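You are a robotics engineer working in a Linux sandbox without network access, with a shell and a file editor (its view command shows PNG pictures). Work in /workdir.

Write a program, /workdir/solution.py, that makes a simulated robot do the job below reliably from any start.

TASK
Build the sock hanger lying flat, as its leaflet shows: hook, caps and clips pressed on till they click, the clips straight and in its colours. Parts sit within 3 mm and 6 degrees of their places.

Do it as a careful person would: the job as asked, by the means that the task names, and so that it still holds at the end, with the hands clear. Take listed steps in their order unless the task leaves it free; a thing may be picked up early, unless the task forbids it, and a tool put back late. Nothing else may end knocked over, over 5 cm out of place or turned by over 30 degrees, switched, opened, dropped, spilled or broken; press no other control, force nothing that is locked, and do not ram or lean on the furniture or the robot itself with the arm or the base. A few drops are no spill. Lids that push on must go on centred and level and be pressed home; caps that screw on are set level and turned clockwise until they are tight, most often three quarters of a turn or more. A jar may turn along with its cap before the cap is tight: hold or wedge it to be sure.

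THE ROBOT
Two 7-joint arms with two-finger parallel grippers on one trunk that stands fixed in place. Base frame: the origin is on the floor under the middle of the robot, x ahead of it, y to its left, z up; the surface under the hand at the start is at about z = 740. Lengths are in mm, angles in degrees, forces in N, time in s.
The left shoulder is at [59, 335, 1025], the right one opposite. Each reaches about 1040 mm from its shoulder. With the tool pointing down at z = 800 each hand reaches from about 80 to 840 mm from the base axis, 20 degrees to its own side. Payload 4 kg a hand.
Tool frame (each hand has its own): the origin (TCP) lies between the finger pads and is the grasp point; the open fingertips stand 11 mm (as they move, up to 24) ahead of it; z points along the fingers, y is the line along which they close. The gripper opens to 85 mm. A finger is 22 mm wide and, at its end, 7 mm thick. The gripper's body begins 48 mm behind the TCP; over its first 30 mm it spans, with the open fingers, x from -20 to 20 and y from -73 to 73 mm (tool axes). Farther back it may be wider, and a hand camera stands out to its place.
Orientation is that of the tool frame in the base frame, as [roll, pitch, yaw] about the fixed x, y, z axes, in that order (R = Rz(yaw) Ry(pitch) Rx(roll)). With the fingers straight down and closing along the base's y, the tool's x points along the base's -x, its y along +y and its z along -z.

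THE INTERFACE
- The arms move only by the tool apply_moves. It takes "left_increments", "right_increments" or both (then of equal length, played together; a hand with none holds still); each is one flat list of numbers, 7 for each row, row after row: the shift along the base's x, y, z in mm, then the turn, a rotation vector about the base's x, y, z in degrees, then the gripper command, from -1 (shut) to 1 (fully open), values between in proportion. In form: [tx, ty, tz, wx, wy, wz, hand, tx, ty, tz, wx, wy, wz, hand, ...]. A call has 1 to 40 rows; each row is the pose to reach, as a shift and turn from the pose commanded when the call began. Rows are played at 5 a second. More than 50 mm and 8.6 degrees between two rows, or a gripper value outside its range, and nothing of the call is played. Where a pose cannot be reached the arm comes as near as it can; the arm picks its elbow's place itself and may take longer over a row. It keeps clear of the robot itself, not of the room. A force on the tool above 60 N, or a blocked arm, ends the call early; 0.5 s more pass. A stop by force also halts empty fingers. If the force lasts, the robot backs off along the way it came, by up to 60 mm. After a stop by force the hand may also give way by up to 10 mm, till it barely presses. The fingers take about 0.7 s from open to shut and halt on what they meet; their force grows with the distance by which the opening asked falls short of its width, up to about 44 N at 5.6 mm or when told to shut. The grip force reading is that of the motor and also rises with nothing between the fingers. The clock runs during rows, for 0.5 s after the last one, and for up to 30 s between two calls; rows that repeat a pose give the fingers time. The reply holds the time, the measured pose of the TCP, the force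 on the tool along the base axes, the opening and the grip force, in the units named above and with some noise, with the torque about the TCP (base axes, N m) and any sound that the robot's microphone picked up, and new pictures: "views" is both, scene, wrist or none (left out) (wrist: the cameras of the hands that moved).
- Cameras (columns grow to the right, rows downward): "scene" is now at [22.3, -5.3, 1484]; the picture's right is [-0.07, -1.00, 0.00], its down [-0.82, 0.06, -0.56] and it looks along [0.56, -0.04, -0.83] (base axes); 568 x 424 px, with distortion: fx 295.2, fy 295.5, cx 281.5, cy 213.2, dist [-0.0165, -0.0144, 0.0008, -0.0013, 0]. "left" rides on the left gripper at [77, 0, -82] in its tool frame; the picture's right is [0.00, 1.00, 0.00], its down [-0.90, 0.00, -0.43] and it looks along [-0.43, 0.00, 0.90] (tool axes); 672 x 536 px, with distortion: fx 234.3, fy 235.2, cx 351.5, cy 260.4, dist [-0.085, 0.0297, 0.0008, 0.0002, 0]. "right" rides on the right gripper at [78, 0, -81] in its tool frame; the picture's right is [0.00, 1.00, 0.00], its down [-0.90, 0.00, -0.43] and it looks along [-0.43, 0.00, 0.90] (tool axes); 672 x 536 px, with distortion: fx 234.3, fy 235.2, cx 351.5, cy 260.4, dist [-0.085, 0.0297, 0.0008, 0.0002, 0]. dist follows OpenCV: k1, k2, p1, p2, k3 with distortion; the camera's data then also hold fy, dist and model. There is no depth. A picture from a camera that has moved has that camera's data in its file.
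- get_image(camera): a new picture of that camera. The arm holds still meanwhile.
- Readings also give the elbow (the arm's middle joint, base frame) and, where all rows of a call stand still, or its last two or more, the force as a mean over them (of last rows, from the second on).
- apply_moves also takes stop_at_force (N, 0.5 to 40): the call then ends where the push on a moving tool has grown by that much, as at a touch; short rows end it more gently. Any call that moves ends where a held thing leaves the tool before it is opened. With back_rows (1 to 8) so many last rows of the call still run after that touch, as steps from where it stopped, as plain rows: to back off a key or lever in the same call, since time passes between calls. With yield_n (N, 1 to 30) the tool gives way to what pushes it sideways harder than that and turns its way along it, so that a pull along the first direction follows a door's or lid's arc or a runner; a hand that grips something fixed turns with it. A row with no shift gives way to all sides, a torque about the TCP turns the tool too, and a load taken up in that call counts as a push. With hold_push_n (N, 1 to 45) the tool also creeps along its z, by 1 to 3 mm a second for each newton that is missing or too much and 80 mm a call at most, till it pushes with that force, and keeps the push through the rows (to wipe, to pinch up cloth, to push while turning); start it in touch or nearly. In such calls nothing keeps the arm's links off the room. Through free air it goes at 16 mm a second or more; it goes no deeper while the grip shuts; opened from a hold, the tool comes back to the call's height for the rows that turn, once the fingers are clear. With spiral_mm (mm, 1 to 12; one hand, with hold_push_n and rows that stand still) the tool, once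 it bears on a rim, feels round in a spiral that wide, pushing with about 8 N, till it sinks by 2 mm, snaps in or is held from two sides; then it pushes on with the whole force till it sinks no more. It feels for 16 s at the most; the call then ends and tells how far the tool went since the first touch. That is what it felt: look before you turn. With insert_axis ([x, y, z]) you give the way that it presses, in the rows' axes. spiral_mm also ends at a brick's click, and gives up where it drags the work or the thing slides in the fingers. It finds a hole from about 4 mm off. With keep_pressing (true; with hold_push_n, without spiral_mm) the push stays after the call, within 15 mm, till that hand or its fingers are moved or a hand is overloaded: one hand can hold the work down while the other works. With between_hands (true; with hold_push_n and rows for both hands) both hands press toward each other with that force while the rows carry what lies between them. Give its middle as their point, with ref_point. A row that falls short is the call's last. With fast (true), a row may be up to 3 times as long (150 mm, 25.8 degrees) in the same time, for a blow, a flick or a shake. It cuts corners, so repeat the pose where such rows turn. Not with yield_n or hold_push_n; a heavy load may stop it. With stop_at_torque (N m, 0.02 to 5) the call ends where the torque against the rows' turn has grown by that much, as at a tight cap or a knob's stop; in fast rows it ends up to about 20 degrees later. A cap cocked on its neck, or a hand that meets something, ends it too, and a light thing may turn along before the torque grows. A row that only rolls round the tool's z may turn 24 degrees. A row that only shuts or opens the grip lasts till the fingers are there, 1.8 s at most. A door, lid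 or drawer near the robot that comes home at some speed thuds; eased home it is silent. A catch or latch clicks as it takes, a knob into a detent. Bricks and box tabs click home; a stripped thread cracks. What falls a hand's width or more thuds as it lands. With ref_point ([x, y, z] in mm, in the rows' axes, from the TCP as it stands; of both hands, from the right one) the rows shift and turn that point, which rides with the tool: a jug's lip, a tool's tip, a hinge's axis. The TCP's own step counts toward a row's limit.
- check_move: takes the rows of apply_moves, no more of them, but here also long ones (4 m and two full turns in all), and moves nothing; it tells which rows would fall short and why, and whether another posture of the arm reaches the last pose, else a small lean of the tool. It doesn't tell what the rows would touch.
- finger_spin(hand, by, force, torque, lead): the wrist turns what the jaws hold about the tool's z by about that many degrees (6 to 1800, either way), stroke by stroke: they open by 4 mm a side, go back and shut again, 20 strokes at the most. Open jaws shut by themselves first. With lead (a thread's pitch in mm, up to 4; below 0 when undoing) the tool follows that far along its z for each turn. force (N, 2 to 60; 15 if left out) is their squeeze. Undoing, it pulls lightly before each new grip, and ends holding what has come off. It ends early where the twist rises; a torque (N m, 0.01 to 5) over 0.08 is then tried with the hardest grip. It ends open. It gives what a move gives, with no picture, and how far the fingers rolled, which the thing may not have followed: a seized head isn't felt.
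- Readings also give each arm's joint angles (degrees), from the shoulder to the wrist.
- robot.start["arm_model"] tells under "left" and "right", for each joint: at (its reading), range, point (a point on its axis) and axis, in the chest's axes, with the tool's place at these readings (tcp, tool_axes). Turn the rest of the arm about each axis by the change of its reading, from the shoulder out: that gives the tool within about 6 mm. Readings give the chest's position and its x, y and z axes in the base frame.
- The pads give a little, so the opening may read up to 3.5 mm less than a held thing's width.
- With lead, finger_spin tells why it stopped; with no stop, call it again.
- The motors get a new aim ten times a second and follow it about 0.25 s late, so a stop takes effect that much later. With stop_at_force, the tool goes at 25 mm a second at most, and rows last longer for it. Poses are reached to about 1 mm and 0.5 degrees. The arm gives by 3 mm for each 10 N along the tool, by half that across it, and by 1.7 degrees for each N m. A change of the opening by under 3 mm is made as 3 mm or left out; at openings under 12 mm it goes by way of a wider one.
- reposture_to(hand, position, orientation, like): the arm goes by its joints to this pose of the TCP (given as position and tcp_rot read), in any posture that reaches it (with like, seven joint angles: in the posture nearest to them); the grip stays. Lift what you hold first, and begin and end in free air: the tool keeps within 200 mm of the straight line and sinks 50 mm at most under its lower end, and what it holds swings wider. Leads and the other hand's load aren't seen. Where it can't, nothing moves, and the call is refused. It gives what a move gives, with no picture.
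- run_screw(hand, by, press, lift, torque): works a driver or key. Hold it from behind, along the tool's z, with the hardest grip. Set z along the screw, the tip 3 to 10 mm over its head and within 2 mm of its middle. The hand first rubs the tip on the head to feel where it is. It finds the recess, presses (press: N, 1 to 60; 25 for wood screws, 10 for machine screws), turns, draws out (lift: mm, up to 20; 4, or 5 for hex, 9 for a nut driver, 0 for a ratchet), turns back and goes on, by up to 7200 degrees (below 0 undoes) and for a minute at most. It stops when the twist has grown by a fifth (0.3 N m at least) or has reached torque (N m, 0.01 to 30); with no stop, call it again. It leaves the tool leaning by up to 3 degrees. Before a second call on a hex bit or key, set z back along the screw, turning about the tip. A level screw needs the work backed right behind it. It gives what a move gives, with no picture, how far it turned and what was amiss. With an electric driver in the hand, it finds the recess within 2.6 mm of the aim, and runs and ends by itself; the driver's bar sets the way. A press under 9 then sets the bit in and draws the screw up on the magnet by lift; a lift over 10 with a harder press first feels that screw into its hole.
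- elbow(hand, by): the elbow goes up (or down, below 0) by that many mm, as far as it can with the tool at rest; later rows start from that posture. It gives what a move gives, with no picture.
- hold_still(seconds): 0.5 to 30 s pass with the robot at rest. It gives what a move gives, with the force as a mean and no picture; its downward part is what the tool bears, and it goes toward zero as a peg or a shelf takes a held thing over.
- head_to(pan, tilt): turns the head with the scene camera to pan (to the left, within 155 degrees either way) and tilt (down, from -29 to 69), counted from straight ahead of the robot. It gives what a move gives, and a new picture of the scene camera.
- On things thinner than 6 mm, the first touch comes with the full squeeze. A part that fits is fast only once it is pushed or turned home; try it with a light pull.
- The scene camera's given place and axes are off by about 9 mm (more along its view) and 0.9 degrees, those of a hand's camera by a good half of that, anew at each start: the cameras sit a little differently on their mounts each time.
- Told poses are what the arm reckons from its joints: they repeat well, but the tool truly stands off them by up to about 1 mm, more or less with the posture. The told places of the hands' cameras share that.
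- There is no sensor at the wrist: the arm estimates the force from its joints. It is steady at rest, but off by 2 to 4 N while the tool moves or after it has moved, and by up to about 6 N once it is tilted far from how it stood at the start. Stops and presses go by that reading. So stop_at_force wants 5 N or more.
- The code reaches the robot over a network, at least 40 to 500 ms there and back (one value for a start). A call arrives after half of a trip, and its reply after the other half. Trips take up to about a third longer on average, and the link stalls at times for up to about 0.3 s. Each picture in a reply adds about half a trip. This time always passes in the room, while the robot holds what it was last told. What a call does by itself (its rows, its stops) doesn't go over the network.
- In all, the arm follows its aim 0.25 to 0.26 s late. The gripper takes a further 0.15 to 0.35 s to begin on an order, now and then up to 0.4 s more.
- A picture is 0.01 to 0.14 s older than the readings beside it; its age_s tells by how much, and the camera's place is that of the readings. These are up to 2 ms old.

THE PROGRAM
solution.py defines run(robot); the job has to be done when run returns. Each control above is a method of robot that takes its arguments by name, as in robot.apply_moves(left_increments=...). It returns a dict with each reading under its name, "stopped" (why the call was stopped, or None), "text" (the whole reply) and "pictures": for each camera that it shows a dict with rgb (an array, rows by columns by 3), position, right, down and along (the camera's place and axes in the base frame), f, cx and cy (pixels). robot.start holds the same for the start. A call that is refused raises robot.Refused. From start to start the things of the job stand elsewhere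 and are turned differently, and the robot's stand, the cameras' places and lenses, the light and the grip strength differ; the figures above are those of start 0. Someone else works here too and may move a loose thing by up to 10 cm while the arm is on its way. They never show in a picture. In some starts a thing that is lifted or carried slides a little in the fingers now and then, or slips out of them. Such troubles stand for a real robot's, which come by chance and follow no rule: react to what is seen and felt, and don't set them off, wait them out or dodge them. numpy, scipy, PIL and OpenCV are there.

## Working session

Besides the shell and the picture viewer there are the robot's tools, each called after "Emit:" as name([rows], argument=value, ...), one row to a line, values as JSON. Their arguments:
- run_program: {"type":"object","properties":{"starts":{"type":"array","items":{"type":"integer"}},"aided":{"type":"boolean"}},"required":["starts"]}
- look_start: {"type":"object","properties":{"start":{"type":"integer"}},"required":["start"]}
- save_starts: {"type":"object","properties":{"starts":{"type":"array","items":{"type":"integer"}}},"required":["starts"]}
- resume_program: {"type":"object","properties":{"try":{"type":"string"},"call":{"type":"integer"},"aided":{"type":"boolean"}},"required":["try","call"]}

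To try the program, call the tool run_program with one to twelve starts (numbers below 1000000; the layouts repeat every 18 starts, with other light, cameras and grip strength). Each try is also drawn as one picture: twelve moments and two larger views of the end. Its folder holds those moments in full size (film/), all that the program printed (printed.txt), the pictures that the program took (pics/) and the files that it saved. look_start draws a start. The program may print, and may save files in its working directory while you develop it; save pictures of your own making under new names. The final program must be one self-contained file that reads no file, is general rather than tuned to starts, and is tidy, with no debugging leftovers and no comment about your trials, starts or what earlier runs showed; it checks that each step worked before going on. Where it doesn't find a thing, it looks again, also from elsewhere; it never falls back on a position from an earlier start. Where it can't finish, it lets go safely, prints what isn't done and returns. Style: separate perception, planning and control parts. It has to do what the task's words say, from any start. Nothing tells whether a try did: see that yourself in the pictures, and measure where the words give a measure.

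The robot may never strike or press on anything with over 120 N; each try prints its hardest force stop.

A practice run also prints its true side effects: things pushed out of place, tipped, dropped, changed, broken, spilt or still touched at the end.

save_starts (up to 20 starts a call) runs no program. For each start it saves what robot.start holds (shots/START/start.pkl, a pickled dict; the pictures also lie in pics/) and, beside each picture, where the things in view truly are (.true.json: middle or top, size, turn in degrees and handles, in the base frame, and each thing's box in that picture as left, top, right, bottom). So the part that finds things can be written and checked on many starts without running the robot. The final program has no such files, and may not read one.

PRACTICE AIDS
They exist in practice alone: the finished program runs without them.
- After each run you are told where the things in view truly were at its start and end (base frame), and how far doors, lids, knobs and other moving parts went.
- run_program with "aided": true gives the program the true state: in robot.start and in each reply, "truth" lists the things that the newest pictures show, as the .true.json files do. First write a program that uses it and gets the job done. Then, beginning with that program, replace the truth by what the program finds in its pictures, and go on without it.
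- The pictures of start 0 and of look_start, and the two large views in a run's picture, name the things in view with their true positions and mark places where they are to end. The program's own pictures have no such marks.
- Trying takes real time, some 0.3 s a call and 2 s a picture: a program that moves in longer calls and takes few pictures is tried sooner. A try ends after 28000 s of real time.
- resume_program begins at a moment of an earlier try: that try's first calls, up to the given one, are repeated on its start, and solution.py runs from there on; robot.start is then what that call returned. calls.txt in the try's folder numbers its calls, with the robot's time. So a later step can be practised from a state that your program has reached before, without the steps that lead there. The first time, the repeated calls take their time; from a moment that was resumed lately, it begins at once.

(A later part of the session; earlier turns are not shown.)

```bash
cd /workdir && cat src/24_layout.py src/26_find.py
```

```text
# ======================================================================================
# Perception: the board, the frame and the leaflet
# ======================================================================================

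class TopView:
    """A level grid onto which pictures are laid, to be searched for shapes."""

    def __init__(self, centre, half_size, step):
        self.step = step
        axes = [c + step * np.arange(-(half // step), half // step + 1) for c, half in zip(centre[:2], half_size)]
        self.points = np.stack(np.meshgrid(*axes, [centre[2]], indexing='ij'), -1)[:, :, 0]

    def lay(self, view, image):
        """The image on the grid, and where the view is free."""
        pixels = view.pixels(self.points)
        return sample(image, pixels), sample(view.clear, pixels) > 0

    def mosaic(self, views, colour):
        """From -1 where the views agree that the colour is absent to 1 where it is there."""
        laid = [self.lay(view, 2 * view.matte(colour) - 1) for view in views]
        return np.float32(sum(image * seen for image, seen in laid) / np.maximum(sum(seen for _, seen in laid), 1))

    def stencil(self, shape, pose, margin):
        """A shape's footprint around the middle of a square with a margin."""
        solids = [apply(pose, solid)[:, 1::-1] / self.step for solid in shape]
        half = int(np.linalg.norm(np.vstack(solids), axis=1).max() + margin / self.step) + 1
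        mask = np.zeros((8 * half + 4,) * 2, np.uint8)
        for solid in solids:
            cv2.fillConvexPoly(mask, cv2.convexHull(np.round((solid + half) * 4 + 1.5).astype(np.int32)), 1)
        return cv2.resize(np.float32(mask), None, fx=0.25, fy=0.25, interpolation=cv2.INTER_AREA)

    def search(self, evidence, shape, pose, yaws, rim):
        """The x, y and yaw at which the shape is most plainly filled and its rim empty, and how plainly."""
        inside = self.stencil(shape, pose, rim)
        outside = grown(inside > 0.5, round(rim / self.step)) * (1 - inside)
        template = np.float32(inside / inside.sum() - outside / outside.sum()) / 2
        best = (-1.0,)
        for yaw in yaws:
            scores = cv2.filter2D(evidence, -1, rotated(template, yaw), borderType=cv2.BORDER_CONSTANT)
            index = np.unravel_index(np.argmax(scores), scores.shape)
            best = max(best, (float(scores[index]), *self.points[index][:2], yaw))
        return best[1:], best[0]


def rotated(template, yaw):
    middle = (len(template) - 1) / 2
    return cv2.warpAffine(template, cv2.getRotationMatrix2D((middle, middle), float(yaw), 1), template.shape[:2])


def level_fit(views, shape, colour, pose, reaches):
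    return fit([(view, shape, colour, None) for view in views], pose, pose, [20, 20, 0, 0, 0, 5], reaches)


def find_board(views):
    """The middle of the wooden board's top, or None."""
    level = TABLE_HEIGHT + BOARD_THICKNESS
    grid = TopView((600, 0, level), (400, 760), 8)
    (x, y, yaw), score = grid.search(grid.mosaic(views, 'wood'), BOARD, np.eye(4), np.arange(-15, 16, 3), 32)
    return level_fit(views, BOARD, 'wood', shift(x, y, level) @ turn(z=yaw), [14, 8, 4])[0] if score > 0.4 else None


def find_rim(views, board):
    """How much of the table lies before the board: it ends where the picture darkens along its whole width."""
    back, across = np.meshgrid(np.arange(4.0, 120.0), np.arange(-480, 480, 8.0), indexing='ij')
    points = apply(board, np.stack([-BOARD_DEPTH / 2 - back, across, 0 * back - BOARD_THICKNESS], -1))
    steps = []
    for view in views:
        pixels = view.pixels(points)
        logs, seen = sample(view.logs, pixels), sample(view.clear, pixels) > 0
        steps.append(np.where(seen[:-4] & seen[4:], np.tanh(5 * (logs[:-4] - logs[4:])[..., 2]), 0))
    return float(back[2 + np.argmax(np.hstack(steps).sum(1)), 0])


def measure_cast(view, board):
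    """A camera's colour cast, from its view of the board."""
    logs, seen = TopView(place_of(board), (140, 400), 6).lay(view, view.logs)
    return view.camera.cast + np.median(logs[seen] - logs[seen][:, 1:2], axis=0) - WOOD_TINT


def find_frame(views, board):
    """The pose of the white frame, or None."""
    grid = TopView(place_of(board) + RAIL_HEIGHT * UP, (180, 440), 3)
    best = (0.3, None)
    for view in views:
        (x, y, yaw), score = grid.search(grid.mosaic([view], 'white'), FRAME_FACE, np.eye(4), range(0, 360, 4), 9)
        if score > best[0]:
            best = score, level_fit([view], FRAME_FACE, 'white', shift(x, y, board[2, 3]) @ turn(z=yaw), [8, 4, 2])[0]
    return best[1]


def on_leaflet(across, up):
    """Points of the paper in the leaflet's axes: across runs to the reader's right from the middle."""
    across, up = np.broadcast_arrays(across, up)
    lean = np.radians(LEAFLET_LEAN)
    return np.stack([up * np.sin(lean), -across, up * np.cos(lean)], -1)


PAPER = [on_leaflet([x, x, x + 30, x + 30], [y, y + 33, y, y + 33])
         for x in np.arange(-LEAFLET_WIDTH / 2, LEAFLET_WIDTH / 2, 30) for y in np.arange(0, LEAFLET_HEIGHT, 33)]
LEAFLET_STAND = [tile * [1, 1.04, height] for tile in PAPER for height in (0, 0.33, 0.66, 1)]


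def find_leaflet(view, board):
    """The middle of the leaflet's lower edge, where the bright paper meets the table, or None."""
    half, along, up = LEAFLET_WIDTH / 2, np.linspace(-190, 190, 16), np.linspace(15, 120, 8)
    inner = np.vstack([on_leaflet(along, 5), on_leaflet(half - 7, up), on_leaflet(7 - half, up)])
    outer = np.vstack([on_leaflet(along, -7), on_leaflet(half + 7, up), on_leaflet(-7 - half, up)])
    light = cv2.GaussianBlur(view.logs[..., 1], (0, 0), 1.5)
    offsets = TopView((BOARD_DEPTH / 2 + 105, 0, -BOARD_THICKNESS), (80, 240), 5).points.reshape(-1, 1, 3)
    best = (0.4, None)
    for yaw in np.arange(-24, 24.1, 1.5):
        pixels = [view.pixels(apply(board, offsets + apply(turn(z=yaw), points))) for points in (inner, outer)]
        seen = sample(view.clear, pixels[0]) * sample(view.clear, pixels[1])
        scores = (seen * np.tanh(4 * (sample(light, pixels[0]) - sample(light, pixels[1])))).mean(1)
        if scores.max() > best[0]:
            best = scores.max(), board @ shift(*offsets[np.argmax(scores), 0]) @ turn(z=yaw)
    if best[1] is None:
        return None
    return level_fit([view], PAPER, 'white', best[1], [8, 4, 3])[0]


PLAN_MIDDLE, PLAN_ROWS, PLAN_SCALE = 102.0, (41.5, 17.5), 0.234  # the leaflet's drawing "from above"


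def read_colours(view, leaflet):
    """The colours of the frame's and the bar's clips from left to right, or None."""
    step, reach = 0.5, 14.0
    across, up = np.meshgrid(PLAN_MIDDLE + np.arange(-55, 55, step), np.arange(-8, 66, step))
    pixels = view.pixels(apply(leaflet, on_leaflet(across, up)))
    logs = sample(view.logs, pixels)
    logs = (logs - np.median(logs, axis=(0, 1))) * sample(view.clear, pixels)[..., None]
    strokes = cv2.blur(logs, (int(2.5 / step), int(9 / step)))
    tints = np.stack([strokes[..., 0] - strokes[..., 1], strokes[..., 2] - strokes[..., 1]], -1)
    rows = np.round((np.repeat(PLAN_ROWS, 6) - up[0, 0]) / step).astype(int)
    columns = np.round((PLAN_MIDDLE - PLAN_SCALE * np.tile(CLIP_PINS, 2) - across[0, 0]) / step).astype(int)
    dark, gap = -strokes[..., 1], round(PLAN_SCALE * CLIP_PINS[2] / step)
    shifts = itertools.product(range(-int(8 / step), int(8 / step)), range(-int(reach / step), int(reach / step)))
    down, right = max(shifts, key=lambda s: np.sum(
        2 * dark[rows + s[0], columns + s[1]] - dark[rows + s[0], columns + s[1] + gap]
        - dark[rows + s[0], columns + s[1] - gap] + 4 * np.linalg.norm(tints[rows + s[0], columns + s[1]], axis=1)))
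    matches = tints[rows + down, columns + right] @ np.array([[1.0, 0.0], [0.1, -1.0], [-0.6, 0.8]]).T
    ranked = np.sort(matches, axis=1)
    if (ranked[:, 2] - ranked[:, 1]).min() < 0.06:
        return None
    colours = [CLIP_COLOURS[i] for i in np.argmax(matches, axis=1)]
    return colours[:6], colours[6:]


# ======================================================================================
# Perception: the parts
# ======================================================================================

class Relief:
    """The height of the table, the board and some parts, on a 1 mm grid."""
    CORNER, SIZE = np.array([100, -900]), (1000, 1800)

    def __init__(self, board, rim, parts=()):
        self.board, self.rim = board, rim
        self.heights = np.full(self.SIZE, board[2, 3] - BOARD_THICKNESS, np.float32)
        solids = [apply(board, box(-BOARD_DEPTH / 2, BOARD_DEPTH / 2, -BOARD_WIDTH / 2, BOARD_WIDTH / 2, 0, 0)[0])]
        solids += [apply(part.pose, solid) for part in parts for solid in SHAPES[part.kind]]
        for solid in sorted(solids, key=lambda solid: solid[:, 2].max()):
            corners = np.round((solid[:, :2] - self.CORNER)[:, ::-1] * 16).astype(np.int32)
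            cv2.fillConvexPoly(self.heights, cv2.convexHull(corners), float(solid[:, 2].max()), cv2.LINE_8, 4)

    def look_up(self, grid, points):
        index = np.clip(np.round(points[..., :2] - self.CORNER).astype(int), 0, np.array(self.SIZE) - 1)
        return grid[index[..., 0], index[..., 1]]

    def at(self, points):
        return self.look_up(self.heights, points)

    @cached_property
    def spaces(self):
        level = self.board[2, 3]
        bare = (np.abs(self.heights - level) < 0.01) | (np.abs(self.heights - level + BOARD_THICKNESS) < 0.01)
        return cv2.distanceTransform(np.uint8(bare), cv2.DIST_L2, 3)

    def space(self, points):
        """The level distance to the nearest part."""
        return self.look_up(self.spaces, points)

    def on_board(self, points, margin=0.0):
        x, y, _ = np.moveaxis(np.abs(apply(inverse(self.board), points)), -1, 0)
        return (x < BOARD_DEPTH / 2 - margin) & (y < BOARD_WIDTH / 2 - margin)

    def on_table(self, points):
        x, y, _ = np.moveaxis(apply(inverse(self.board), points), -1, 0)
        return (-self.rim < x + BOARD_DEPTH / 2) & (x < BOARD_DEPTH / 2 + 200) & (abs(y) < TABLE_WIDTH / 2 - 25)

    def settle(self, kind, rest, x, y, yaw):
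        """The pose in which a part comes to lie lowest with its middle over x, y."""
        pose = lying(kind, rest, x, y, yaw, 0.0)
        middle, points = apply(pose, MIDDLES[kind]), apply(pose, CLOUDS[kind])
        under = self.at(points)
        if np.ptp(under) == 0:
            return shift(z=under[0]) @ pose
        slopes = np.linspace(-0.45, 0.45, 31)
        slopes = np.array(list(itertools.product(slopes, slopes)), np.float32)
        bearing = points[:, 2] < points[:, 2].min() + 11
        arms = np.float32(apply(turn(z=-yaw), points - middle)[bearing, :2])
        lifts = (np.float32(under - points[:, 2])[bearing] - slopes @ arms.T).max(1)
        best = np.argmin(lifts + np.linalg.norm(slopes, axis=1))
        tilt = apply(turn(z=yaw), np.degrees(np.arctan([slopes[best, 1], -slopes[best, 0], 0])))
        return shift(z=lifts[best]) @ turned_about(pose, middle, tilt)


def refit(view, relief, part, reaches, hidden=None):
    """The part as it lies according to this view, scored by its outline and its colour."""
    colour, pose, found = part.colour, part.pose, 0.0
    for reach in reaches:
        pivot = shift(*apply(pose, MIDDLES[part.kind]))
        spin = 0 if part.kind == 'cap' and part.rest != 1 else 15
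        pose, found = fit([(view, SHAPES[part.kind], colour, hidden)], pose, pivot, [8, 8, 0, 0, 0, spin], [reach])
        if reach > 2:
            part = replace(part, pose=pose)
            pose = relief.settle(part.kind, part.rest, *part.middle[:2], part.yaw)
    inside = view.mask(SHAPES[part.kind], pose)
    clear = view.clear > 0 if hidden is None else (view.clear > 0) & ~hidden
    if (inside & clear).sum() < 0.3 * inside.sum() + 10:
        return replace(part, pose=pose, score=0.0)
    if colour == 'black':
        return replace(part, pose=pose, score=found)
    if colour == 'grey':
        clear &= view.remembered('board', lambda: grown(view.mask(BOARD, relief.board), -3))
    filled, spilt = (view.matte(colour)[area & clear] for area in (inside, grown(inside, 6) & ~inside))
    return replace(part, pose=pose, score=(found + (filled.sum() + 16) / (len(filled) + 20)) / 2
                   - spilt.sum() / (len(spilt) + 20))


def best_fit(view, relief, guesses, hidden=None):
    """The one of several guesses at a part that matches the view best."""
    guesses = sorted((refit(view, relief, guess, [8, 5], hidden) for guess in guesses), key=lambda part: -part.score)
    guesses = [refit(view, relief, guess, [3, 2, 2], hidden) for guess in guesses[:4]]
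    return max(guesses, key=lambda part: part.score + (0.04 if part.rest == 0 else 0))


def patches(mask, least):
    """The pixels of each patch in a mask."""
    count, labels, stats, _ = cv2.connectedComponentsWithStats(mask.astype(np.uint8))
    return [np.argwhere(labels == i)[:, ::-1] for i in range(1, count) if stats[i, cv2.CC_STAT_AREA] >= least]


def find_coloured(view, relief, colour, wanted, hidden):
    """The clips, or the hook and the bar, at the places that are wanted."""
    level, parts = relief.board[2, 3] + 6, []
    mask = (view.matte(colour) > 0.5) & (view.clear > 0) & ~hidden
    queue = patches(grown(grown(mask, 1), -1), 60)
    while queue:
        pixels = queue.pop()
        points = view.on_level(pixels[::3], level)
        centre, sides, _ = cv2.minAreaRect(np.float32(points[:, :2]))
        centre, length = np.r_[centre, level], max(sides)
        if not 45 < length < 420 or not relief.on_table(centre) or not wanted(points).any():
            continue
        kind = 'clip' if colour != 'teal' else 'bar' if length > 150 else 'hook'
        image = np.full(mask.shape, -1, np.float32)
        image[pixels[:, 1], pixels[:, 0]] = 1
        grid = TopView(centre, [length / 2 + 25] * 2, 4 if kind == 'bar' else 2)
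        evidence, seen = grid.lay(view, image)
        guesses, yaws = [], np.arange(0, 360, 3 if kind == 'bar' else 8)
        for rest in range(len(RESTS[kind])):
            flat = lying(kind, rest, 0, 0, 0, 0)
            if rest == 0 or kind == 'hook':
                axis = grid.search(evidence * seen, SHAPES[kind], flat, yaws, 8)[0][2]
            for yaw in (axis,) if kind == 'hook' else (axis, axis + 180):
                place = grid.search(evidence * seen, SHAPES[kind], flat, yaw + yaws[:5] - yaws[2], 8)[0]
                guesses.append(Part(kind, colour, relief.settle(kind, rest, *place), rest))
        part = best_fit(view, relief, guesses, hidden)
        if part.score > 0.35:
            parts.append(part)
            queue += patches((image > 0) & ~grown(view.mask(SHAPES[kind], part.pose), 3), max(60, len(pixels) // 4))
    return parts


def edge_field(image):
    """The doubled direction of the edges as complex numbers, whose length nears 1 for plain edges."""
    slopes = [cv2.Sobel(image, cv2.CV_32F, *order, scale=0.125) for order in ((0, 1), (1, 0))]
    doubled = ((slopes[0] + 1j * slopes[1]) ** 2).sum(2)
    return doubled / (np.abs(doubled) + 0.025 ** 2)


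def roundness(edges, step, radii):
    """How well the edges around each point follow circles of these radii."""
    half = int(max(radii) / step) + 2
    offsets = step * (np.arange(-half, half + 1)[:, None] + 1j * np.arange(-half, half + 1))
    kernel = sum(np.exp(-0.5 * ((np.abs(offsets) - radius) / step) ** 2) / radius for radius in radii)
    kernel = kernel * np.exp(2j * np.angle(offsets)) * (offsets != 0) / kernel.sum()
    return sum(cv2.filter2D(np.float32(part(edges)), -1, np.float32(part(kernel))) for part in (np.real, np.imag))


def plain_edges(view, relief, hidden):
    """A grid under the camera, and on it the edges that no coloured part accounts for."""
    camera = place_of(view.pose)
    height = camera[2] - relief.board[2, 3]
    grid = TopView(camera - (height - 2) * UP, [1.1 * height + 60] * 2, max(1.0, height / 240))
    logs, seen = grid.lay(view, view.logs)
    seen &= grid.lay(view, np.uint8(grown(view.matte('coloured') > 0.5, 4) | hidden))[0] == 0
    seen &= grown(relief.on_table(grid.points - 11 * UP), -4)
    x, y, _ = np.moveaxis(np.abs(apply(inverse(relief.board), grid.points)), -1, 0)
    seen &= np.abs(np.maximum(x - BOARD_DEPTH / 2, y - BOARD_WIDTH / 2)) > 2 + grid.step
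    return grid, edge_field(logs) * seen


def find_links(view, relief, wanted, hidden):
    """The grey links. They hardly differ from the table, so they are found by the run of their edges."""
    grid, edges = plain_edges(view, relief, hidden)
    layers = np.dstack([edges.real, edges.imag, roundness(edges, grid.step, (3.4, 9)),
                        grid.lay(view, view.matte('wood'))[0]]).astype(np.float32)

    def ahead(image, along, across=0.0):
        return np.roll(image, (round(along / grid.step), round(across / grid.step)), (0, 1))

    best, best_yaw = np.zeros(edges.shape, np.float32), np.zeros(edges.shape)
    for yaw in range(0, 180, 3):
        real, imaginary, eyes, wood = cv2.split(rotated(layers, -yaw))
        lines = -np.cos(np.radians(2 * yaw)) * real - np.sin(np.radians(2 * yaw)) * imaginary
        lines = cv2.dilate(cv2.blur(np.float32(lines), (1, int(90 / grid.step))), np.ones((1, 3)))
        lines -= 0.8 * np.maximum(np.maximum(ahead(lines, 100), ahead(lines, -100)), 0)
        eyes = cv2.dilate(eyes, np.ones((3, 3)))
        scores = (np.minimum(ahead(lines, 0, 6), ahead(lines, 0, -6)) + np.minimum(ahead(eyes, 48), ahead(eyes, -48))
                  - cv2.blur(wood, (3, int(90 / grid.step))))
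        scores = rotated(scores, yaw)
        best_yaw[scores > best] = yaw
        best = np.maximum(best, scores)
    best *= wanted(grid.points) & relief.on_table(grid.points)
    links = []
    while best.max() > 0.65 and len(links) < 2:
        index = np.unravel_index(np.argmax(best), best.shape)
        (x, y, _), yaw = grid.points[index], best_yaw[index]
        left = np.array([-np.sin(np.radians(yaw)), np.cos(np.radians(yaw))])
        guesses = [Part('link', 'grey', relief.settle('link', rest, *((x, y) + aside * left), yaw), rest)
                   for rest, aside in ((0, 0), (1, 0), (1, -4), (2, 0), (2, 4))]
        plain = relief.on_board(apply(guesses[0].pose, HULLS['link'])).all()
        links.append(best_fit(view, relief, guesses if plain else guesses[:1], hidden))
        best[np.linalg.norm(grid.points - grid.points[index], axis=2) < 45] = 0
    return links


def hole_depth(view, pose):
    """How much darker the middle of a cap's upper face is than its rim: plain where the cap is upside down."""
    top = apply(pose, MIDDLES['cap']) + 6 * UP
    angles = np.radians(np.arange(0, 360, 15))
    circle = np.c_[np.cos(angles), np.sin(angles), 0 * angles]
    light = sample(view.logs.mean(2), view.pixels(top + np.array([2.2, 3.0, 5.0, 6.0])[:, None, None] * circle))
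    return float(np.median(light[2:].mean(0) - light[:2].min(0)))


def find_caps(view, relief, wanted, hidden):
    """The black caps, as dark spots of their size."""
    grid, edges = plain_edges(view, relief, hidden)
    light = grid.lay(view, view.logs[..., 0])[0]
    size = int(25 / grid.step) | 1
    closed = cv2.morphologyEx(cv2.GaussianBlur(light, (0, 0), 1), cv2.MORPH_CLOSE, np.ones((size, size)))
    dark = cv2.GaussianBlur(closed - light, (0, 0), 4 / grid.step)
    scores = np.minimum(dark, 0.6) + cv2.GaussianBlur(roundness(edges, grid.step, (7.5, 9, 10.5)), (0, 0), 1)
    scores *= wanted(grid.points) & relief.on_table(grid.points)
    caps = []
    for _ in range(6):
        if scores.max() < 0.8:
            break
        index = np.unravel_index(np.argmax(scores), scores.shape)
        x, y, _ = view.on_level(view.pixels(grid.points[index]), relief.at(grid.points[index]) + 6)[0]
        guesses = [Part('cap', 'black', lying('cap', rest, x, y, yaw, relief.at(np.array([x, y]))), rest)
                   for rest, yaw in [(0, 0), (2, 0)] + [(1, yaw) for yaw in range(0, 360, 30)]]
        cap = best_fit(view, relief, guesses, hidden)
        if cap.rest != 1:
            cap = refit(view, relief, guesses[int(hole_depth(view, cap.pose) > 0.45)], [5, 3, 2], hidden)
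        if cap.score > 0.65 and view.matte('coloured')[view.mask(SHAPES['cap'], cap.pose)].mean() < 0.15:
            caps.append(cap)
        scores[np.linalg.norm(grid.points - grid.points[index], axis=2) < 16] = 0
    return caps
```

```bash
cd /workdir && cat wrap/dev_wrap.py lg dev.py t_sim.py; ls wrap runs
```

```text
# ---------------------------------------------------------------- development logging
import pickle, time, traceback, functools
np.set_printoptions(suppress=True, precision=2, linewidth=250)
LOG = open('log.txt', 'w')
DEV = dict(depth=0, calls=0, looks=[], t=0.0, cpu=time.process_time())
def P(*a): print('  ' * DEV['depth'] + ' '.join(str(x) for x in a), file=LOG, flush=True)
def ps(pose): return f'[{pose[0,3]:.1f} {pose[1,3]:.1f} {pose[2,3]:.1f} h{heading(pose):.1f} t{np.degrees(np.arccos(np.clip(pose[2,2],-1,1))):.1f}]'
def ts(pose):
    y = heading(pose @ DOWN); r = rotation_vector(turn(z=-y) @ pose @ DOWN)
    return f'[{pose[0,3]:.1f} {pose[1,3]:.1f} {pose[2,3]:.1f} y{y:.1f} p{-r[1]:.1f} r{r[0]:.1f}]'
def show(x):
    if isinstance(x, Part): return f'{x.name} r{x.rest} {ps(x.pose)} s{x.score:.2f}'
    if isinstance(x, Slot): return f'<{x.name}>'
    if isinstance(x, Grasp): return f'G({show(x.part)} tool{ts(x.tool)} w{x.width:.1f} o{x.opening:.1f})'
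    if isinstance(x, Plan): return f'Plan({x.side} {show(x.grasp)} -> {show(x.slot) if x.slot else ps(x.target)})'
    if isinstance(x, View): return f'view{getattr(x, "number", "")}'
    if isinstance(x, np.ndarray): return (ts(x) if x[2, 2] < -0.2 else ps(x)) if x.shape == (4, 4) else str(x)
    if isinstance(x, (list, tuple)): return '(' + ', '.join(show(y) for y in x[:12]) + ')'
    if isinstance(x, float): return f'{x:.2f}'
    return str(x)[:80]
def traced(owner, name, result=True, args=True):
    f = getattr(owner, name) if owner else globals()[name]
    @functools.wraps(f)
    def g(*a, **k):
        P(f'> {name}', *(show(x) for x in a[1 if owner else 0:] if args)); DEV['depth'] += 1; t0 = time.process_time()
        try: r = f(*a, **k)
        finally: DEV['depth'] -= 1
        if result and r is not None: P(f'< {name}', show(r), f'({time.process_time() - t0:.1f}s)')
        return r
    setattr(owner, name, g) if owner else globals().__setitem__(name, g)
class Spy:
    def __init__(self, robot): self.r, self.start, self.Refused = robot, robot.start, robot.Refused
    def __getattr__(self, name):
        def call(**k):
            try: o = getattr(self.r, name)(**k)
            except self.Refused as x: P('REFUSED', name, x); raise
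            DEV['calls'] += 1; DEV['t'] = o.get('t', DEV['t']); DEV['reply'] = o
            side = k.get('hand') or k.get('camera') or ('left' if 'left_increments' in k else 'right')
            if name != 'get_image':
                pose = shift(*o[side + '_position']); pose[:3, :3] = Rotation.from_euler('xyz', o[side + '_tcp_rot'], degrees=True).as_matrix()
                n = len(k.get(side + '_increments', ())) // 7
                P(f'#{DEV["calls"]} {DEV["t"]:.0f}s {side[0]} {name if not n else n}', ts(pose), 'F', np.array(o.get(side + '_mean force', o[side + '_contact_force'])).round(1), f'w{o[side + "_width"]}',
                  {a: b for a, b in k.items() if a in ('stop_at_force',)} or '', 'STOP ' + str(o['stopped'])[-50:] if o.get('stopped') else '', 'HEARD ' + str(o['heard']) if o.get('heard') else '')
            return o
        return call
_look = Arm.look
def look(self):
    v = _look(self); v.number = DEV['calls'] + 1; b = DEV.get('builder'); sc = b and b.scene
    parts = lambda l: [(p.kind, p.colour, p.pose.copy(), p.rest) for p in l]
    DEV['looks'].append(dict(n=v.number, side=self.side, tool=v.tool, width=v.width, mount=self.camera.mount, cast=self.camera.cast, calibrated=self.camera.calibrated,
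        held=self.grasp and parts([self.held])[0], truth=DEV['reply'].get('truth'),
        scene=sc and dict(board=sc.board, rim=sc.rim, leaflet=sc.leaflet, frame=sc.frame.pose, bar=sc.bar and sc.bar.pose, loose=parts(sc.loose), slots=[(s.colour, s.filled) for s in sc.slots])))
    P(f'#{DEV["calls"]} picture {v.number:03d}_{self.side}')
    return v
Arm.look = look
_observe = Scene.observe
def observe(self, view, focus, radius, held=None):
    t0 = time.process_time(); before = {id(p): (p, p.pose) for p in self.loose}; _observe(self, view, focus, radius, held)
    P(f'observe {show(view)} {np.array(focus)} {radius:.0f} ({time.process_time() - t0:.1f}s)')
    for p in self.loose:
        if id(p) not in before: P('   new', show(p))
        elif p in self.fresh: P('   fresh', show(p), 'moved', (p.pose - before[id(p)][1])[:3, 3])
    for p, _ in before.values():
        if p not in self.loose: P('   gone', show(p))
Scene.observe = observe
_track = Scene.track
def track(self, view, rail, held=None):
    b = rail.pose; f = _track(self, view, rail, held); P('track', rail.kind, f'{f:.2f}', ps(rail.pose), 'moved', ps(inverse(b) @ rail.pose)); return f
Scene.track = track
_held = find_held
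def find_held(view, part):
    r = _held(view, part); d = inverse(part.pose) @ r.pose; P('held', show(r), 'moved', d[:3, 3], rotation_vector(d)); return r
for _n in TRACED_BUILDER.split():
    if hasattr(Builder, _n): traced(Builder, _n)
traced(Planner, 'next_plan', args=False); traced(Scene, 'seat_error'); traced(Scene, 'fill'); traced(Arm, 'press'); traced(None, 'calibrate', args=False)
_init = Builder.__init__
def __init__(self, robot): DEV['builder'] = self; _init(self, robot)
Builder.__init__ = __init__
_Tinit = Trouble.__init__
def _t(self, *a): P('!! TROUBLE', *a); _Tinit(self, *a)
Trouble.__init__ = _t
_run = run
def run(robot):
    try: _run(Spy(robot))
    except Exception: P(traceback.format_exc()); print(traceback.format_exc()[-900:])
    finally:
        P('END', DEV['calls'], 'calls', DEV['t'], 's; cpu', round(time.process_time() - DEV['cpu']))
        pickle.dump(dict(looks=DEV['looks'], start={k: v for k, v in robot.start.items() if k != 'pictures'}), open('looks.pkl', 'wb'))
#!/bin/bash
# lg RUN FROM TO : compact log;  lg RUN g PATTERN
f=$(ls -d runs/*$1* | tail -1)/log.txt
c() { sed "s/{'stop_at_force': \([0-9]*\)}/s\1/; s/  */ /g; s/ *$//; s/; the commanded pose is now the measured one//; s/ t0.0\]/]/g; s/ 749.[0-9] / /g" | cut -c1-${W:-170}; }
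if [ "$2" = g ]; then grep -nE "$3" $f | c; else sed -n "$2,$3p" $f | grep -v 'next_plan$' | c; fi
import pickle,glob,time,sys
for _f in sorted(glob.glob('/workdir/src/*.py')): exec(compile(open(_f).read(),_f,'exec'))
np.set_printoptions(suppress=True,precision=2,linewidth=200)
def data(s): return pickle.load(open(f'/workdir/data/{s}.pkl','rb'))
def save(n,im): cv2.imwrite('/workdir/v/'+n,np.ascontiguousarray(im[...,::-1]))
def grid(ims,n):
    h=max(i.shape[0] for i in ims); w=max(i.shape[1] for i in ims)
    ims=[np.pad(i,((0,h-i.shape[0]),(0,w-i.shape[1]),(0,0))) for i in ims]; ims+=[ims[0]*0]*(-len(ims)%n)
    return np.vstack([np.hstack(ims[i:i+n]) for i in range(0,len(ims),n)])
def label(im,t,y=14): return cv2.putText(np.ascontiguousarray(im),str(t),(2,y),0,.45,(0,255,0),1)
def nominal(D):
    F=np.array([t for t in D['things'] if 'frame' in t['name']][0]['centre'])
    fx,y0=515+50*round((F[0]-515)/50),-15+50*round((F[1]+15)/50)
    if abs(F[0]-548)<2: fx=615
    return fx-65,y0
def true_pose(t):
    k=t['name'].split()[-1]; c=(np.min(HULLS[k],0)+np.max(HULLS[k],0))/2
    return shift(*t['centre'])@turn(z=t['yaw']+90)@shift(*-c)
def cast_of(D,side):
    bx,y0=nominal(D); X,Y=np.meshgrid(np.arange(-150,150,5)+bx,np.arange(-420,420,5)+y0); B=np.stack([X,Y,X*0+749],-1)
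    p=[p for p in D['pics'] if p['side']==side and p['tag']=='cal'][1]; v=View(p,Camera(),p['tool'],p['width']); uv=v.pixels(B)
    l=sample(v.logs,uv)[sample(v.clear,uv)>0]; return np.median(l-l[:,1:2],0)-WOOD_TINT
def overlay(v,shape,pose,im=None,z=1,col=(0,255,0),colour=None):
    if im is None: im=cv2.resize(v.rgb,None,fx=z,fy=z,interpolation=cv2.INTER_CUBIC)
    px,n,_=v.outline(shape,inverse(v.pose)@pose)
    for q in (px+.5)*z-.5:
        x,y=np.round(q).astype(int)
        if 0<=x<im.shape[1] and 0<=y<im.shape[0]: im[y,x]=col
    return im
CAL=pickle.load(open('/workdir/data/cal.pkl','rb'))
def views_of(s,D=None):
    D=D or data(s); cams={side:Camera(CAL[s,side][0],CAL[s,side][1],True) for side in SIDES}; out=[]
    for p in D['pics']:
        v=View(p,cams[p['side']],p['tool'],p['width']); v.tag=p['tag'] if isinstance(p['tag'],str) else 'part'; v.side=p['side']; v.truth=p['truth']
        v.target=None if isinstance(p['tag'],str) else p['tag'][1]; out.append(v)
    return D,out
def crop(v,X,r,z,im=None):
    c=v.pixels(np.array(X,float)); im=cv2.resize(v.rgb,None,fx=z,fy=z,interpolation=cv2.INTER_CUBIC) if im is None else im
    return cv2.getRectSubPix(im,(2*r*z,2*r*z),tuple((c+.5)*z))
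LAY=pickle.load(open('/workdir/data/lay.pkl','rb'))
def hidden_of(s,v): return grown(v.mask(SHAPES['frame'],CAL[s,v.side][2])|v.mask(LEAFLET_STAND,LAY[s][2]),6)
import json
from PIL import Image
def run_dir(r): return sorted(glob.glob(f'/workdir/runs/*{r}*'))[-1]
_L={}
def looks(r):
    d=run_dir(r)
    if d not in _L: _L[d]=pickle.load(open(d+'/looks.pkl','rb'))
    return _L[d]['looks']
def relook(r,n):
    """view, scene, held as they were when picture n was taken"""
    d=run_dir(r); L=[l for l in looks(r) if l['n']==n][0]
    f=f"{d}/pics/{L['n']:03d}_{L['side']}"; p=json.load(open(f+'.json')); p['rgb']=np.array(Image.open(f+'.png').convert('RGB'))
    v=View(p,Camera(L['mount'],L['cast'],L['calibrated']),L['tool'],L['width']); v.truth=L['truth']; v.number=n; S=L['scene']; sc=None
    if S:
        sc=Scene(S['board'],S['rim'],S['frame']); sc.leaflet=S['leaflet']
        sc.loose=[sc.frame if q[0]=='frame' else Part(*q) for q in S['loose']]
        if S['slots']:
            cs=[c for c,_ in S['slots']]; sc.steps=building_steps(cs[-12:-6],cs[-6:])
            for s,(c,fl) in zip(sc.slots,S['slots']): s.filled=fl
        if S['bar'] is not None: sc.bar=Part('bar','teal',S['bar'])
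    return v,sc,L['held'] and Part(*L['held'])
def draw_scene(v,sc,held=None,z=2):
    im=cv2.resize(v.rgb,None,fx=z,fy=z,interpolation=cv2.INTER_CUBIC)
    for p in sc.built(): overlay(v,SHAPES[p.kind],p.pose,im,z,(0,255,0))
    for p in sc.loose: overlay(v,SHAPES[p.kind],p.pose,im,z,(255,0,255))
    if held: overlay(v,SHAPES[held.kind],held.pose,im,z,(255,255,255))
    return im
from dev import *
def ps(pose): return f'[{pose[0,3]:.0f} {pose[1,3]:.0f} {pose[2,3]:.1f} h{heading(pose):.0f}]'
def ts(pose):
    y = heading(pose @ DOWN); r = rotation_vector(turn(z=-y) @ pose @ DOWN)
    return f'[{pose[0,3]:.0f} {pose[1,3]:.0f} {pose[2,3]:.1f} y{y:.0f} p{-r[1]:.0f} r{r[0]:.0f}]'
def load(s):
    parts,st=pickle.load(open(f'data/scene{s}.pkl','rb')); B,rim,L=LAY[s]
    sc=Scene(B,rim,parts[0][2]); sc.leaflet=L
    sc.steps=building_steps('red yellow blue blue yellow red'.split(),'blue red yellow yellow red blue'.split())
    sc.loose+=[Part(*p) for p in parts[1:]]
    R={side:Reach(Kinematics(st,side),side) for side in SIDES}
    for a,b in (SIDES,SIDES[::-1]): R[a].set_room(middle=B[1,3],half_width=TABLE_WIDTH/2-10,leaflet=L,leaflet_width=LEAFLET_WIDTH+20)
    for a,b in (SIDES,SIDES[::-1]): R[a].set_room(other_hand=place_of(R[b].parking)+[30,0,0])
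    return sc,R
def sim(s,verbose=True):
    sc,R=load(s); pl=Planner(sc,R); side='right'; n=0; tr=0; T=0; sw=0
    while (slots:=sc.next_slots()) and n<70:
        done=False
        for part,slot in itertools.product(sc.loose,slots):
            if part.kind==slot.kind in('frame','bar') and pl.in_place(part,slot): sc.fill(slot,part); done=True; break
        if done: continue
        t0=time.time(); plan=pl.next_plan(slots,side); n+=1; T+=time.time()-t0
        if plan is None: print(s,'NO PLAN',[x.name for x in slots],[(p.name,p.rest,ps(p.pose)) for p in sc.loose if p.kind==slots[0].kind]); return
        sw+=side!=plan.side; side=plan.side; g=plan.grasp; p=g.part
        if verbose: print(f'{time.time()-t0:.1f}s',side[0],p.name,f'r{p.rest} t{p.tilt:.0f}',ps(p.pose),ts(g.tool),f'w{g.width:.0f}/{g.opening:.0f}','->',plan.slot.name if plan.slot else ps(plan.target)+ts(plan.target@inverse(g.grip)))
        sc.take(p)
        if plan.slot: p.pose=sc.place(plan.slot); sc.fill(plan.slot,p)
        else:
            tr+=1; att,rest=tipped(p); held=replace(p,pose=plan.target)
            landed=replace(held,pose=held.pose@inverse(att),rest=0)
            p.pose=lying(p.kind,rest,*held.middle[:2],landed.yaw,sc.level); p.rest=rest; sc.loose.append(p); sc.passed_on=p; sc.fresh=[p]
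    print(s,'done' if not slots else 'STUCK',n,'plans',tr,'transfers',sw,'switches',f'{T:.0f}s',flush=True)
if __name__=='__main__':
    ss=eval(sys.argv[1])
    for s in ss: sim(s,len(ss)<3)
runs:
002_start0
003_start0
005_start0
006_start0
007_start0
008_start0
009_start0
010_start0
011_start0
011_start16
012_start0
012_start16
013_start0
013_start1
013_start2
013_start3
013_start4
013_start5
013_start6
013_start7
013_start8
014_start10
014_start11
014_start12
014_start13
014_start14
014_start15
014_start16
014_start17
014_start9
015_start1
016_start1
017_start1

wrap:
dev_wrap.py
exp1.py
```

```bash
cd /workdir && cat wrap/exp1.py; cat runs/017_start1/log.txt | cut -c1-200 | tail -60; ls runs/015_start1 runs/015_start1/film; cat runs/015_start1/printed.txt
```

```text
def run(robot):
    R=[]
    b=Builder(robot); st=robot.start
    def note(a,tag,o,aim):
        s=a.side; d=a.pose[:3,3]-aim[:3,3]; r=rotation_vector(a.pose@inverse(aim))
        P(tag,'moved',d,r,'F',a.force,np.array(o[s+'_contact_force']),'T',np.array(o[s+'_wrist_torque']),o['stopped'] and o['stopped'][-90:],f"{o['t']:.1f}")
    class S:
        start=robot.start
        def __getattr__(s,n):
            def c(**k): DEV['reply']=o=getattr(robot,n)(**k); return o
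            return c
    for a in b.arms.values(): a.robot=S()
    b.set_room(middle=85,half_width=610)
    b.arms['right'].go(b.arms['right'].reach.parking)
    first=True
    for side,spots in (('left',[(560,200,12),(700,380,12)]),('right',[(560,200,12),(740,-60,20)])):
        a=b.arms[side]
        for x,y,p in spots:
            goal=fingers_on((x,y,749),p,0); a.opening=0
            a.go(shift(z=50)@goal,then=[goal]); a.settle(shift(z=6)@goal)
            for mode in (0,1):
                a.settle(shift(z=4)@goal)
                a.lower(shift(z=-3)@goal,8,1.5); start=a.aim; note(a,'touch',DEV['reply'],start)
                tip=apply(a.pose,[11,0,finger_reach(0)])
                travel,twist=a.kinematics.give(a.joints,tip-place_of(start)); P(side,x,y,'model',travel,twist)
                axis=travel/np.linalg.norm(travel); last=5
                for n in (25,45,2):
                    tw=twist*(n-last)/-axis[2]*mode; last=n
                    rows=[[0,0,0,*(tw*min(1,(i+1)/4)),-1] for i in range(8)]
                    o=a.robot.apply_moves(**{side+'_increments':np.ravel(rows).tolist()},hold_push_n=n,insert_axis=axis.tolist()); a.read(o); note(a,f'hold{n}',o,start)
                    if first: P([l for l in o['text'].split('\n') if not l.startswith(('left_','right_'))]); P(list(o))
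                first=False
                a.aim=a.pose
                a.play([shift(z=10)@a.pose]*2); note(a,'up',DEV['reply'],start)
            a.move(shift(z=60)@goal)
        a.go(a.reach.parking)
touch moved [0. 0. 0.] [0. 0. 0.] F [-3.5 -0.2  6.2] [-3.5 -0.2  6.2] T [ 0.03 -0.11  0.09] None 16.8
left 560 200 model [-0.29  0.09 -0.67] [0.02 0.07 0.  ]
hold25 moved [-0.4  0.1 -0.1] [-0.3  -1.    0.04] F [-3.7  -0.13 24.67] [-2.8 -0.1 27.6] T [ 0.06 -0.07  0.08] None 19.0
['t: 19.0', "left joints allow a turn about the tool's z of: [250.0, -220.0]", 'chest position: [-0.4, -0.1, 1024.8]', 'chest axes: [[1.0, 0.0, 0.0005], [0.0, 1.0, 0.0002], [-0.0005, -0.0002, 1.0]]']
['stopped', 'text', 't', 'left_position', 'left_tcp_rot', 'left_contact_force', 'left_mean force', 'left_wrist_torque', 'left_width', 'left_grasp_force', 'left_joint angles', 'left_elbow', 'right_posi
hold45 moved [-0.6  0.1  0. ] [-0.69 -1.9   0.04] F [-4.47  0.15 47.36] [-4.2 -0.2 51.4] T [0.01 0.05 0.05] None 21.2
['t: 21.2', "left joints allow a turn about the tool's z of: [250.0, -220.0]", 'chest position: [-0.8, -0.2, 1024.8]', 'chest axes: [[1.0, 0.0, 0.001], [0.0, 1.0, 0.0003], [-0.001, -0.0003, 1.0]]']
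['stopped', 'text', 't', 'left_position', 'left_tcp_rot', 'left_contact_force', 'left_mean force', 'left_wrist_torque', 'left_width', 'left_grasp_force', 'left_joint angles', 'left_elbow', 'right_posi
hold2 moved [ 0.3 -0.2 -0.1] [0.1  0.1  0.02] F [-3.08  0.07 12.94] [-3.3  0.8  3.4] T [ 0.04 -0.16  0.05] None 23.4
['t: 23.4', "left joints allow a turn about the tool's z of: [250.0, -220.0]", 'chest position: [0.1, -0.2, 1025.0]', 'chest axes: [[1.0, 0.0, 0.0001], [0.0, 1.0, 0.0], [-0.0001, 0.0, 1.0]]']
['stopped', 'text', 't', 'left_position', 'left_tcp_rot', 'left_contact_force', 'left_mean force', 'left_wrist_torque', 'left_width', 'left_grasp_force', 'left_joint angles', 'left_elbow', 'right_posi
up moved [0.8 0.  8.2] [0. 0. 0.] F [-2.6 -0.3  0. ] [-2.6 -0.3  0. ] T [ 0.03 -0.41 -0.07] None 24.4
touch moved [0. 0. 0.] [0. 0. 0.] F [-2.9  0.2  6.7] [-2.9  0.2  6.7] T [-0.04 -0.15  0.2 ] None 27.1
left 560 200 model [-0.29  0.09 -0.67] [0.02 0.08 0.  ]
hold25 moved [0.2 0.  0. ] [-0.   0.5 -0. ] F [-2.01  0.3  28.28] [-2.   0.3 28.2] T [-0.04 -0.03  0.1 ] None 29.3
hold45 moved [ 0.5  0.1 -0.4] [-0.1   1.1   0.08] F [-0.69 -0.39 49.65] [-0.6 -0.6 49.6] T [-0.09  0.06  0.12] None 31.5
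hold2 moved [ 0.5 -0.1  0.1] [ 0.1  -0.1  -0.28] F [-3.74 -0.01  4.07] [-3.9  0.   3.9] T [ 0.   -0.16  0.12] None 33.7
up moved [ 0.9 -0.6  8.7] [ 0.  -0.3 -0.3] F [-1.8 -0.2 -0.6] [-1.8 -0.2 -0.6] T [-0.08 -0.21 -0.06] None 34.7
touch moved [0. 0. 0.] [0. 0. 0.] F [-1.  -0.2  4.7] [-1.  -0.2  4.7] T [0.05 0.03 0.12] None 46.9
left 700 380 model [-0.35 -0.03 -0.88] [-0.01  0.09 -0.  ]
hold25 moved [-0.5 -0.1  0.1] [ 0.1  -1.2   0.02] F [-1.7  -0.32 22.03] [-2.  -0.2 28.2] T [0.04 0.13 0.11] None 49.1
hold45 moved [-1.   0.8  0.1] [ 0.19 -2.4   0.05] F [-2.35 -0.33 44.2 ] [-3.6 -0.3  2.8] T [ 0.01 -0.15  0.01] pped in row 8 (left hand): the arm was blocked; the commanded pose is now the measured on
hold2 moved [-1.   0.8  0.1] [ 0.29 -2.3   0.07] F [-3.96  0.05  3.72] [-4.   0.2  3.9] T [ 0.01 -0.14  0.  ] None 54.0
up moved [-0.4  1.1  8.5] [ 0.19 -2.4   0.05] F [-1.8 -0.9 -0.2] [-1.8 -0.9 -0.2] T [ 0.1  -0.27 -0.05] None 55.0
touch moved [0. 0. 0.] [0. 0. 0.] F [-4.4 -0.7  5.6] [-4.4 -0.7  5.6] T [0.03 0.03 0.18] None 60.9
left 700 380 model [-0.36 -0.03 -0.88] [-0.01  0.09 -0.  ]
hold25 moved [ 0.3  0.  -0.1] [ 0.09  0.7  -0.08] F [-1.93 -0.62 26.71] [-1.7 -0.7 27.1] T [0.04 0.03 0.13] None 63.1
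hold45 moved [ 0.8  0.6 -0.3] [ 0.09  1.6  -0.08] F [-0.22 -0.38 48.06] [-2.7 -0.7  3. ] T [ 0.01 -0.06  0.05] pped in row 8 (left hand): the arm was blocked; the commanded pose is now the measured on
hold2 moved [1.5 0.9 0.2] [ 0.3  -2.5  -0.03] F [-2.59  0.23  3.06] [-2.6  0.2  3.1] T [-0.13 -0.04 -0.05] None 68.0
up moved [1.6 0.6 9.1] [ 0.3  -2.6  -0.13] F [-0.7  0.2  0.3] [-0.7  0.2  0.3] T [-0.1  -0.06 -0.13] None 68.9
touch moved [0. 0. 0.] [0. 0. 0.] F [-0.8 -0.9  4.4] [-0.8 -0.9  4.4] T [-0.09  0.18 -0.02]  as was asked; the commanded pose now lies on the row's line, as far along as the tool got 88.2
right 560 200 model [-0.24 -0.23 -1.01] [-0.05  0.07  0.  ]
hold25 moved [-0.4 -0.4 -0.4] [ 1.26 -1.21 -0.11] F [-1.35 -2.2  20.2 ] [-2.  -3.  27.3] T [ 0.14 -0.03  0.03] None 90.4
hold45 moved [-0.5 -0.7 -0.5] [ 2.51 -2.32 -0.2 ] F [-2.53 -4.74 42.8 ] [-0.9 -1.9  3.7] T [0.1  0.08 0.01] he arm was blocked (hand on something outside); the commanded pose is now the measured one 9
hold2 moved [-0.3 -0.4 -0.7] [ 2.41 -2.32 -0.23] F [ 0.35 -1.09  2.23] [ 0.5 -1.1  2.4] T [0.16 0.07 0.03] None 95.3
up moved [ 0.  -0.4  8.4] [ 2.41 -2.32 -0.23] F [0.3 0.8 0. ] [0.3 0.8 0. ] T [-0.11  0.01 -0.29] None 96.3
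touch moved [0. 0. 0.] [0. 0. 0.] F [ 1.2 -0.1  3.2] [ 1.2 -0.1  3.2] T [ 0.01  0.2  -0.05]  as was asked; the commanded pose now lies on the row's line, as far along as the tool got 100.7
right 560 200 model [-0.24 -0.23 -1.01] [-0.05  0.07  0.  ]
hold25 moved [-0.4 -0.6 -0.6] [ 0.   0.7 -0.2] F [ 1.73  1.65 23.98] [ 1.7  1.4 24.8] T [-0.01  0.2  -0.04] None 102.9
hold45 moved [ 1.3 -0.7 -0.6] [ 0.69  1.3  -0.16] F [ 0.23 -1.41 45.38] [ 1.4 -0.9  2.1] T [-0.04  0.18 -0.08] he arm was blocked (hand on something outside); the commanded pose is now the measured on
hold2 moved [ 1.4 -0.3 -0.5] [ 3.01 -1.92 -0.1 ] F [ 0.6  -0.71  0.82] [ 0.8 -1.1  2.5] T [ 0.08 -0.03 -0.01] None 107.8
up moved [ 0.  -0.7  5.8] [ 2.72 -1.72 -0.08] F [ 1.  -0.2 -0.4] [ 1.  -0.2 -0.4] T [-0.03  0.1  -0.05] None 108.7
touch moved [0. 0. 0.] [0. 0. 0.] F [-2.   0.6  4.2] [-2.   0.6  4.2] T [-0.29 -0.08 -0.01] None 121.8
right 740 -60 model [-0.33 -0.16 -1.04] [-0.03  0.1  -0.  ]
hold25 moved [-0.6 -0.2 -0.2] [ 0.55 -1.5   0.02] F [-2.67 -0.74 20.67] [-2.3 -1.3 26.7] T [-0.1   0.04  0.04] None 123.9
hold45 moved [-0.6 -1.  -0.2] [ 1.01 -2.71 -0.09] F [-5.12 -1.71 43.42] [-1.7 -0.3  0.5] T [-0.12 -0.25 -0.02] ped in row 8 (right hand): the arm was blocked; the commanded pose is now the measured on
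hold2 moved [-0.2 -0.8 -0.2] [ 1.1  -2.81 -0.06] F [-3.06 -0.91  3.11] [-2.9 -0.9  3.2] T [-0.13 -0.22  0.01] None 128.8
up moved [-0.6 -1.3  7.7] [ 1.1  -2.81 -0.06] F [-0.7  0.1  0.6] [-0.7  0.1  0.6] T [-0.09 -0.08 -0.05] None 129.8
touch moved [0. 0. 0.] [0. 0. 0.] F [1.4 0.2 2.9] [1.4 0.2 2.9] T [-0.03  0.03  0.06] None 135.7
right 740 -60 model [-0.33 -0.16 -1.04] [-0.03  0.1  -0.  ]
hold25 moved [ 0.2 -0.1 -0.3] [0.19 0.5  0.07] F [ 0.4   0.91 24.55] [ 0.4  0.9 25.4] T [-0.09  0.07 -0.01] None 137.9
hold45 moved [0.8 0.  0. ] [-0.19  1.7  -0.27] F [ 0.45  0.22 46.27] [-1.5 -1.6  3. ] T [ 0.05 -0.06  0.01] ped in row 8 (right hand): the arm was blocked; the commanded pose is now the measured one 1
hold2 moved [1.2 0.1 0.2] [ 1.37 -2.91 -0.14] F [-0.07 -1.23  1.38] [ 0.2 -1.   2.7] T [ 0.03 -0.14 -0.03] None 142.8
up moved [0.5 0.2 7. ] [ 1.28 -2.71 -0.18] F [0.9 0.4 0.5] [0.9 0.4 0.5] T [-0.14  0.07 -0.17] None 143.8
runs/015_start1:
calls.txt
film
film.png
log.txt
looks.pkl
pics
printed.txt
solution.py

runs/015_start1/film:
00_0s.png
01_39s.png
02_93s.png
03_133s.png
04_188s.png
05_264s.png
06_328s.png
07_453s.png
08_623s.png
09_770s.png
10_904s.png
11_1010s.png
Trouble: the right arm was stopped: stopped in row 6 (right hand): the held thing left the tool; the commanded pose is now the measured one
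Trouble: the frame's clip 2 didn't click
Trouble: the frame's clip 2 didn't click
Trouble: the left arm was stopped: stopped in row 6 (left hand): the held thing left the tool; the commanded pose is now the measured one
Trouble: the work has moved
Stopped: too much went wrong
Not done: the bar's clip 2, the bar's clip 3, the bar's clip 4, the bar's clip 5, the bar's clip 6
```

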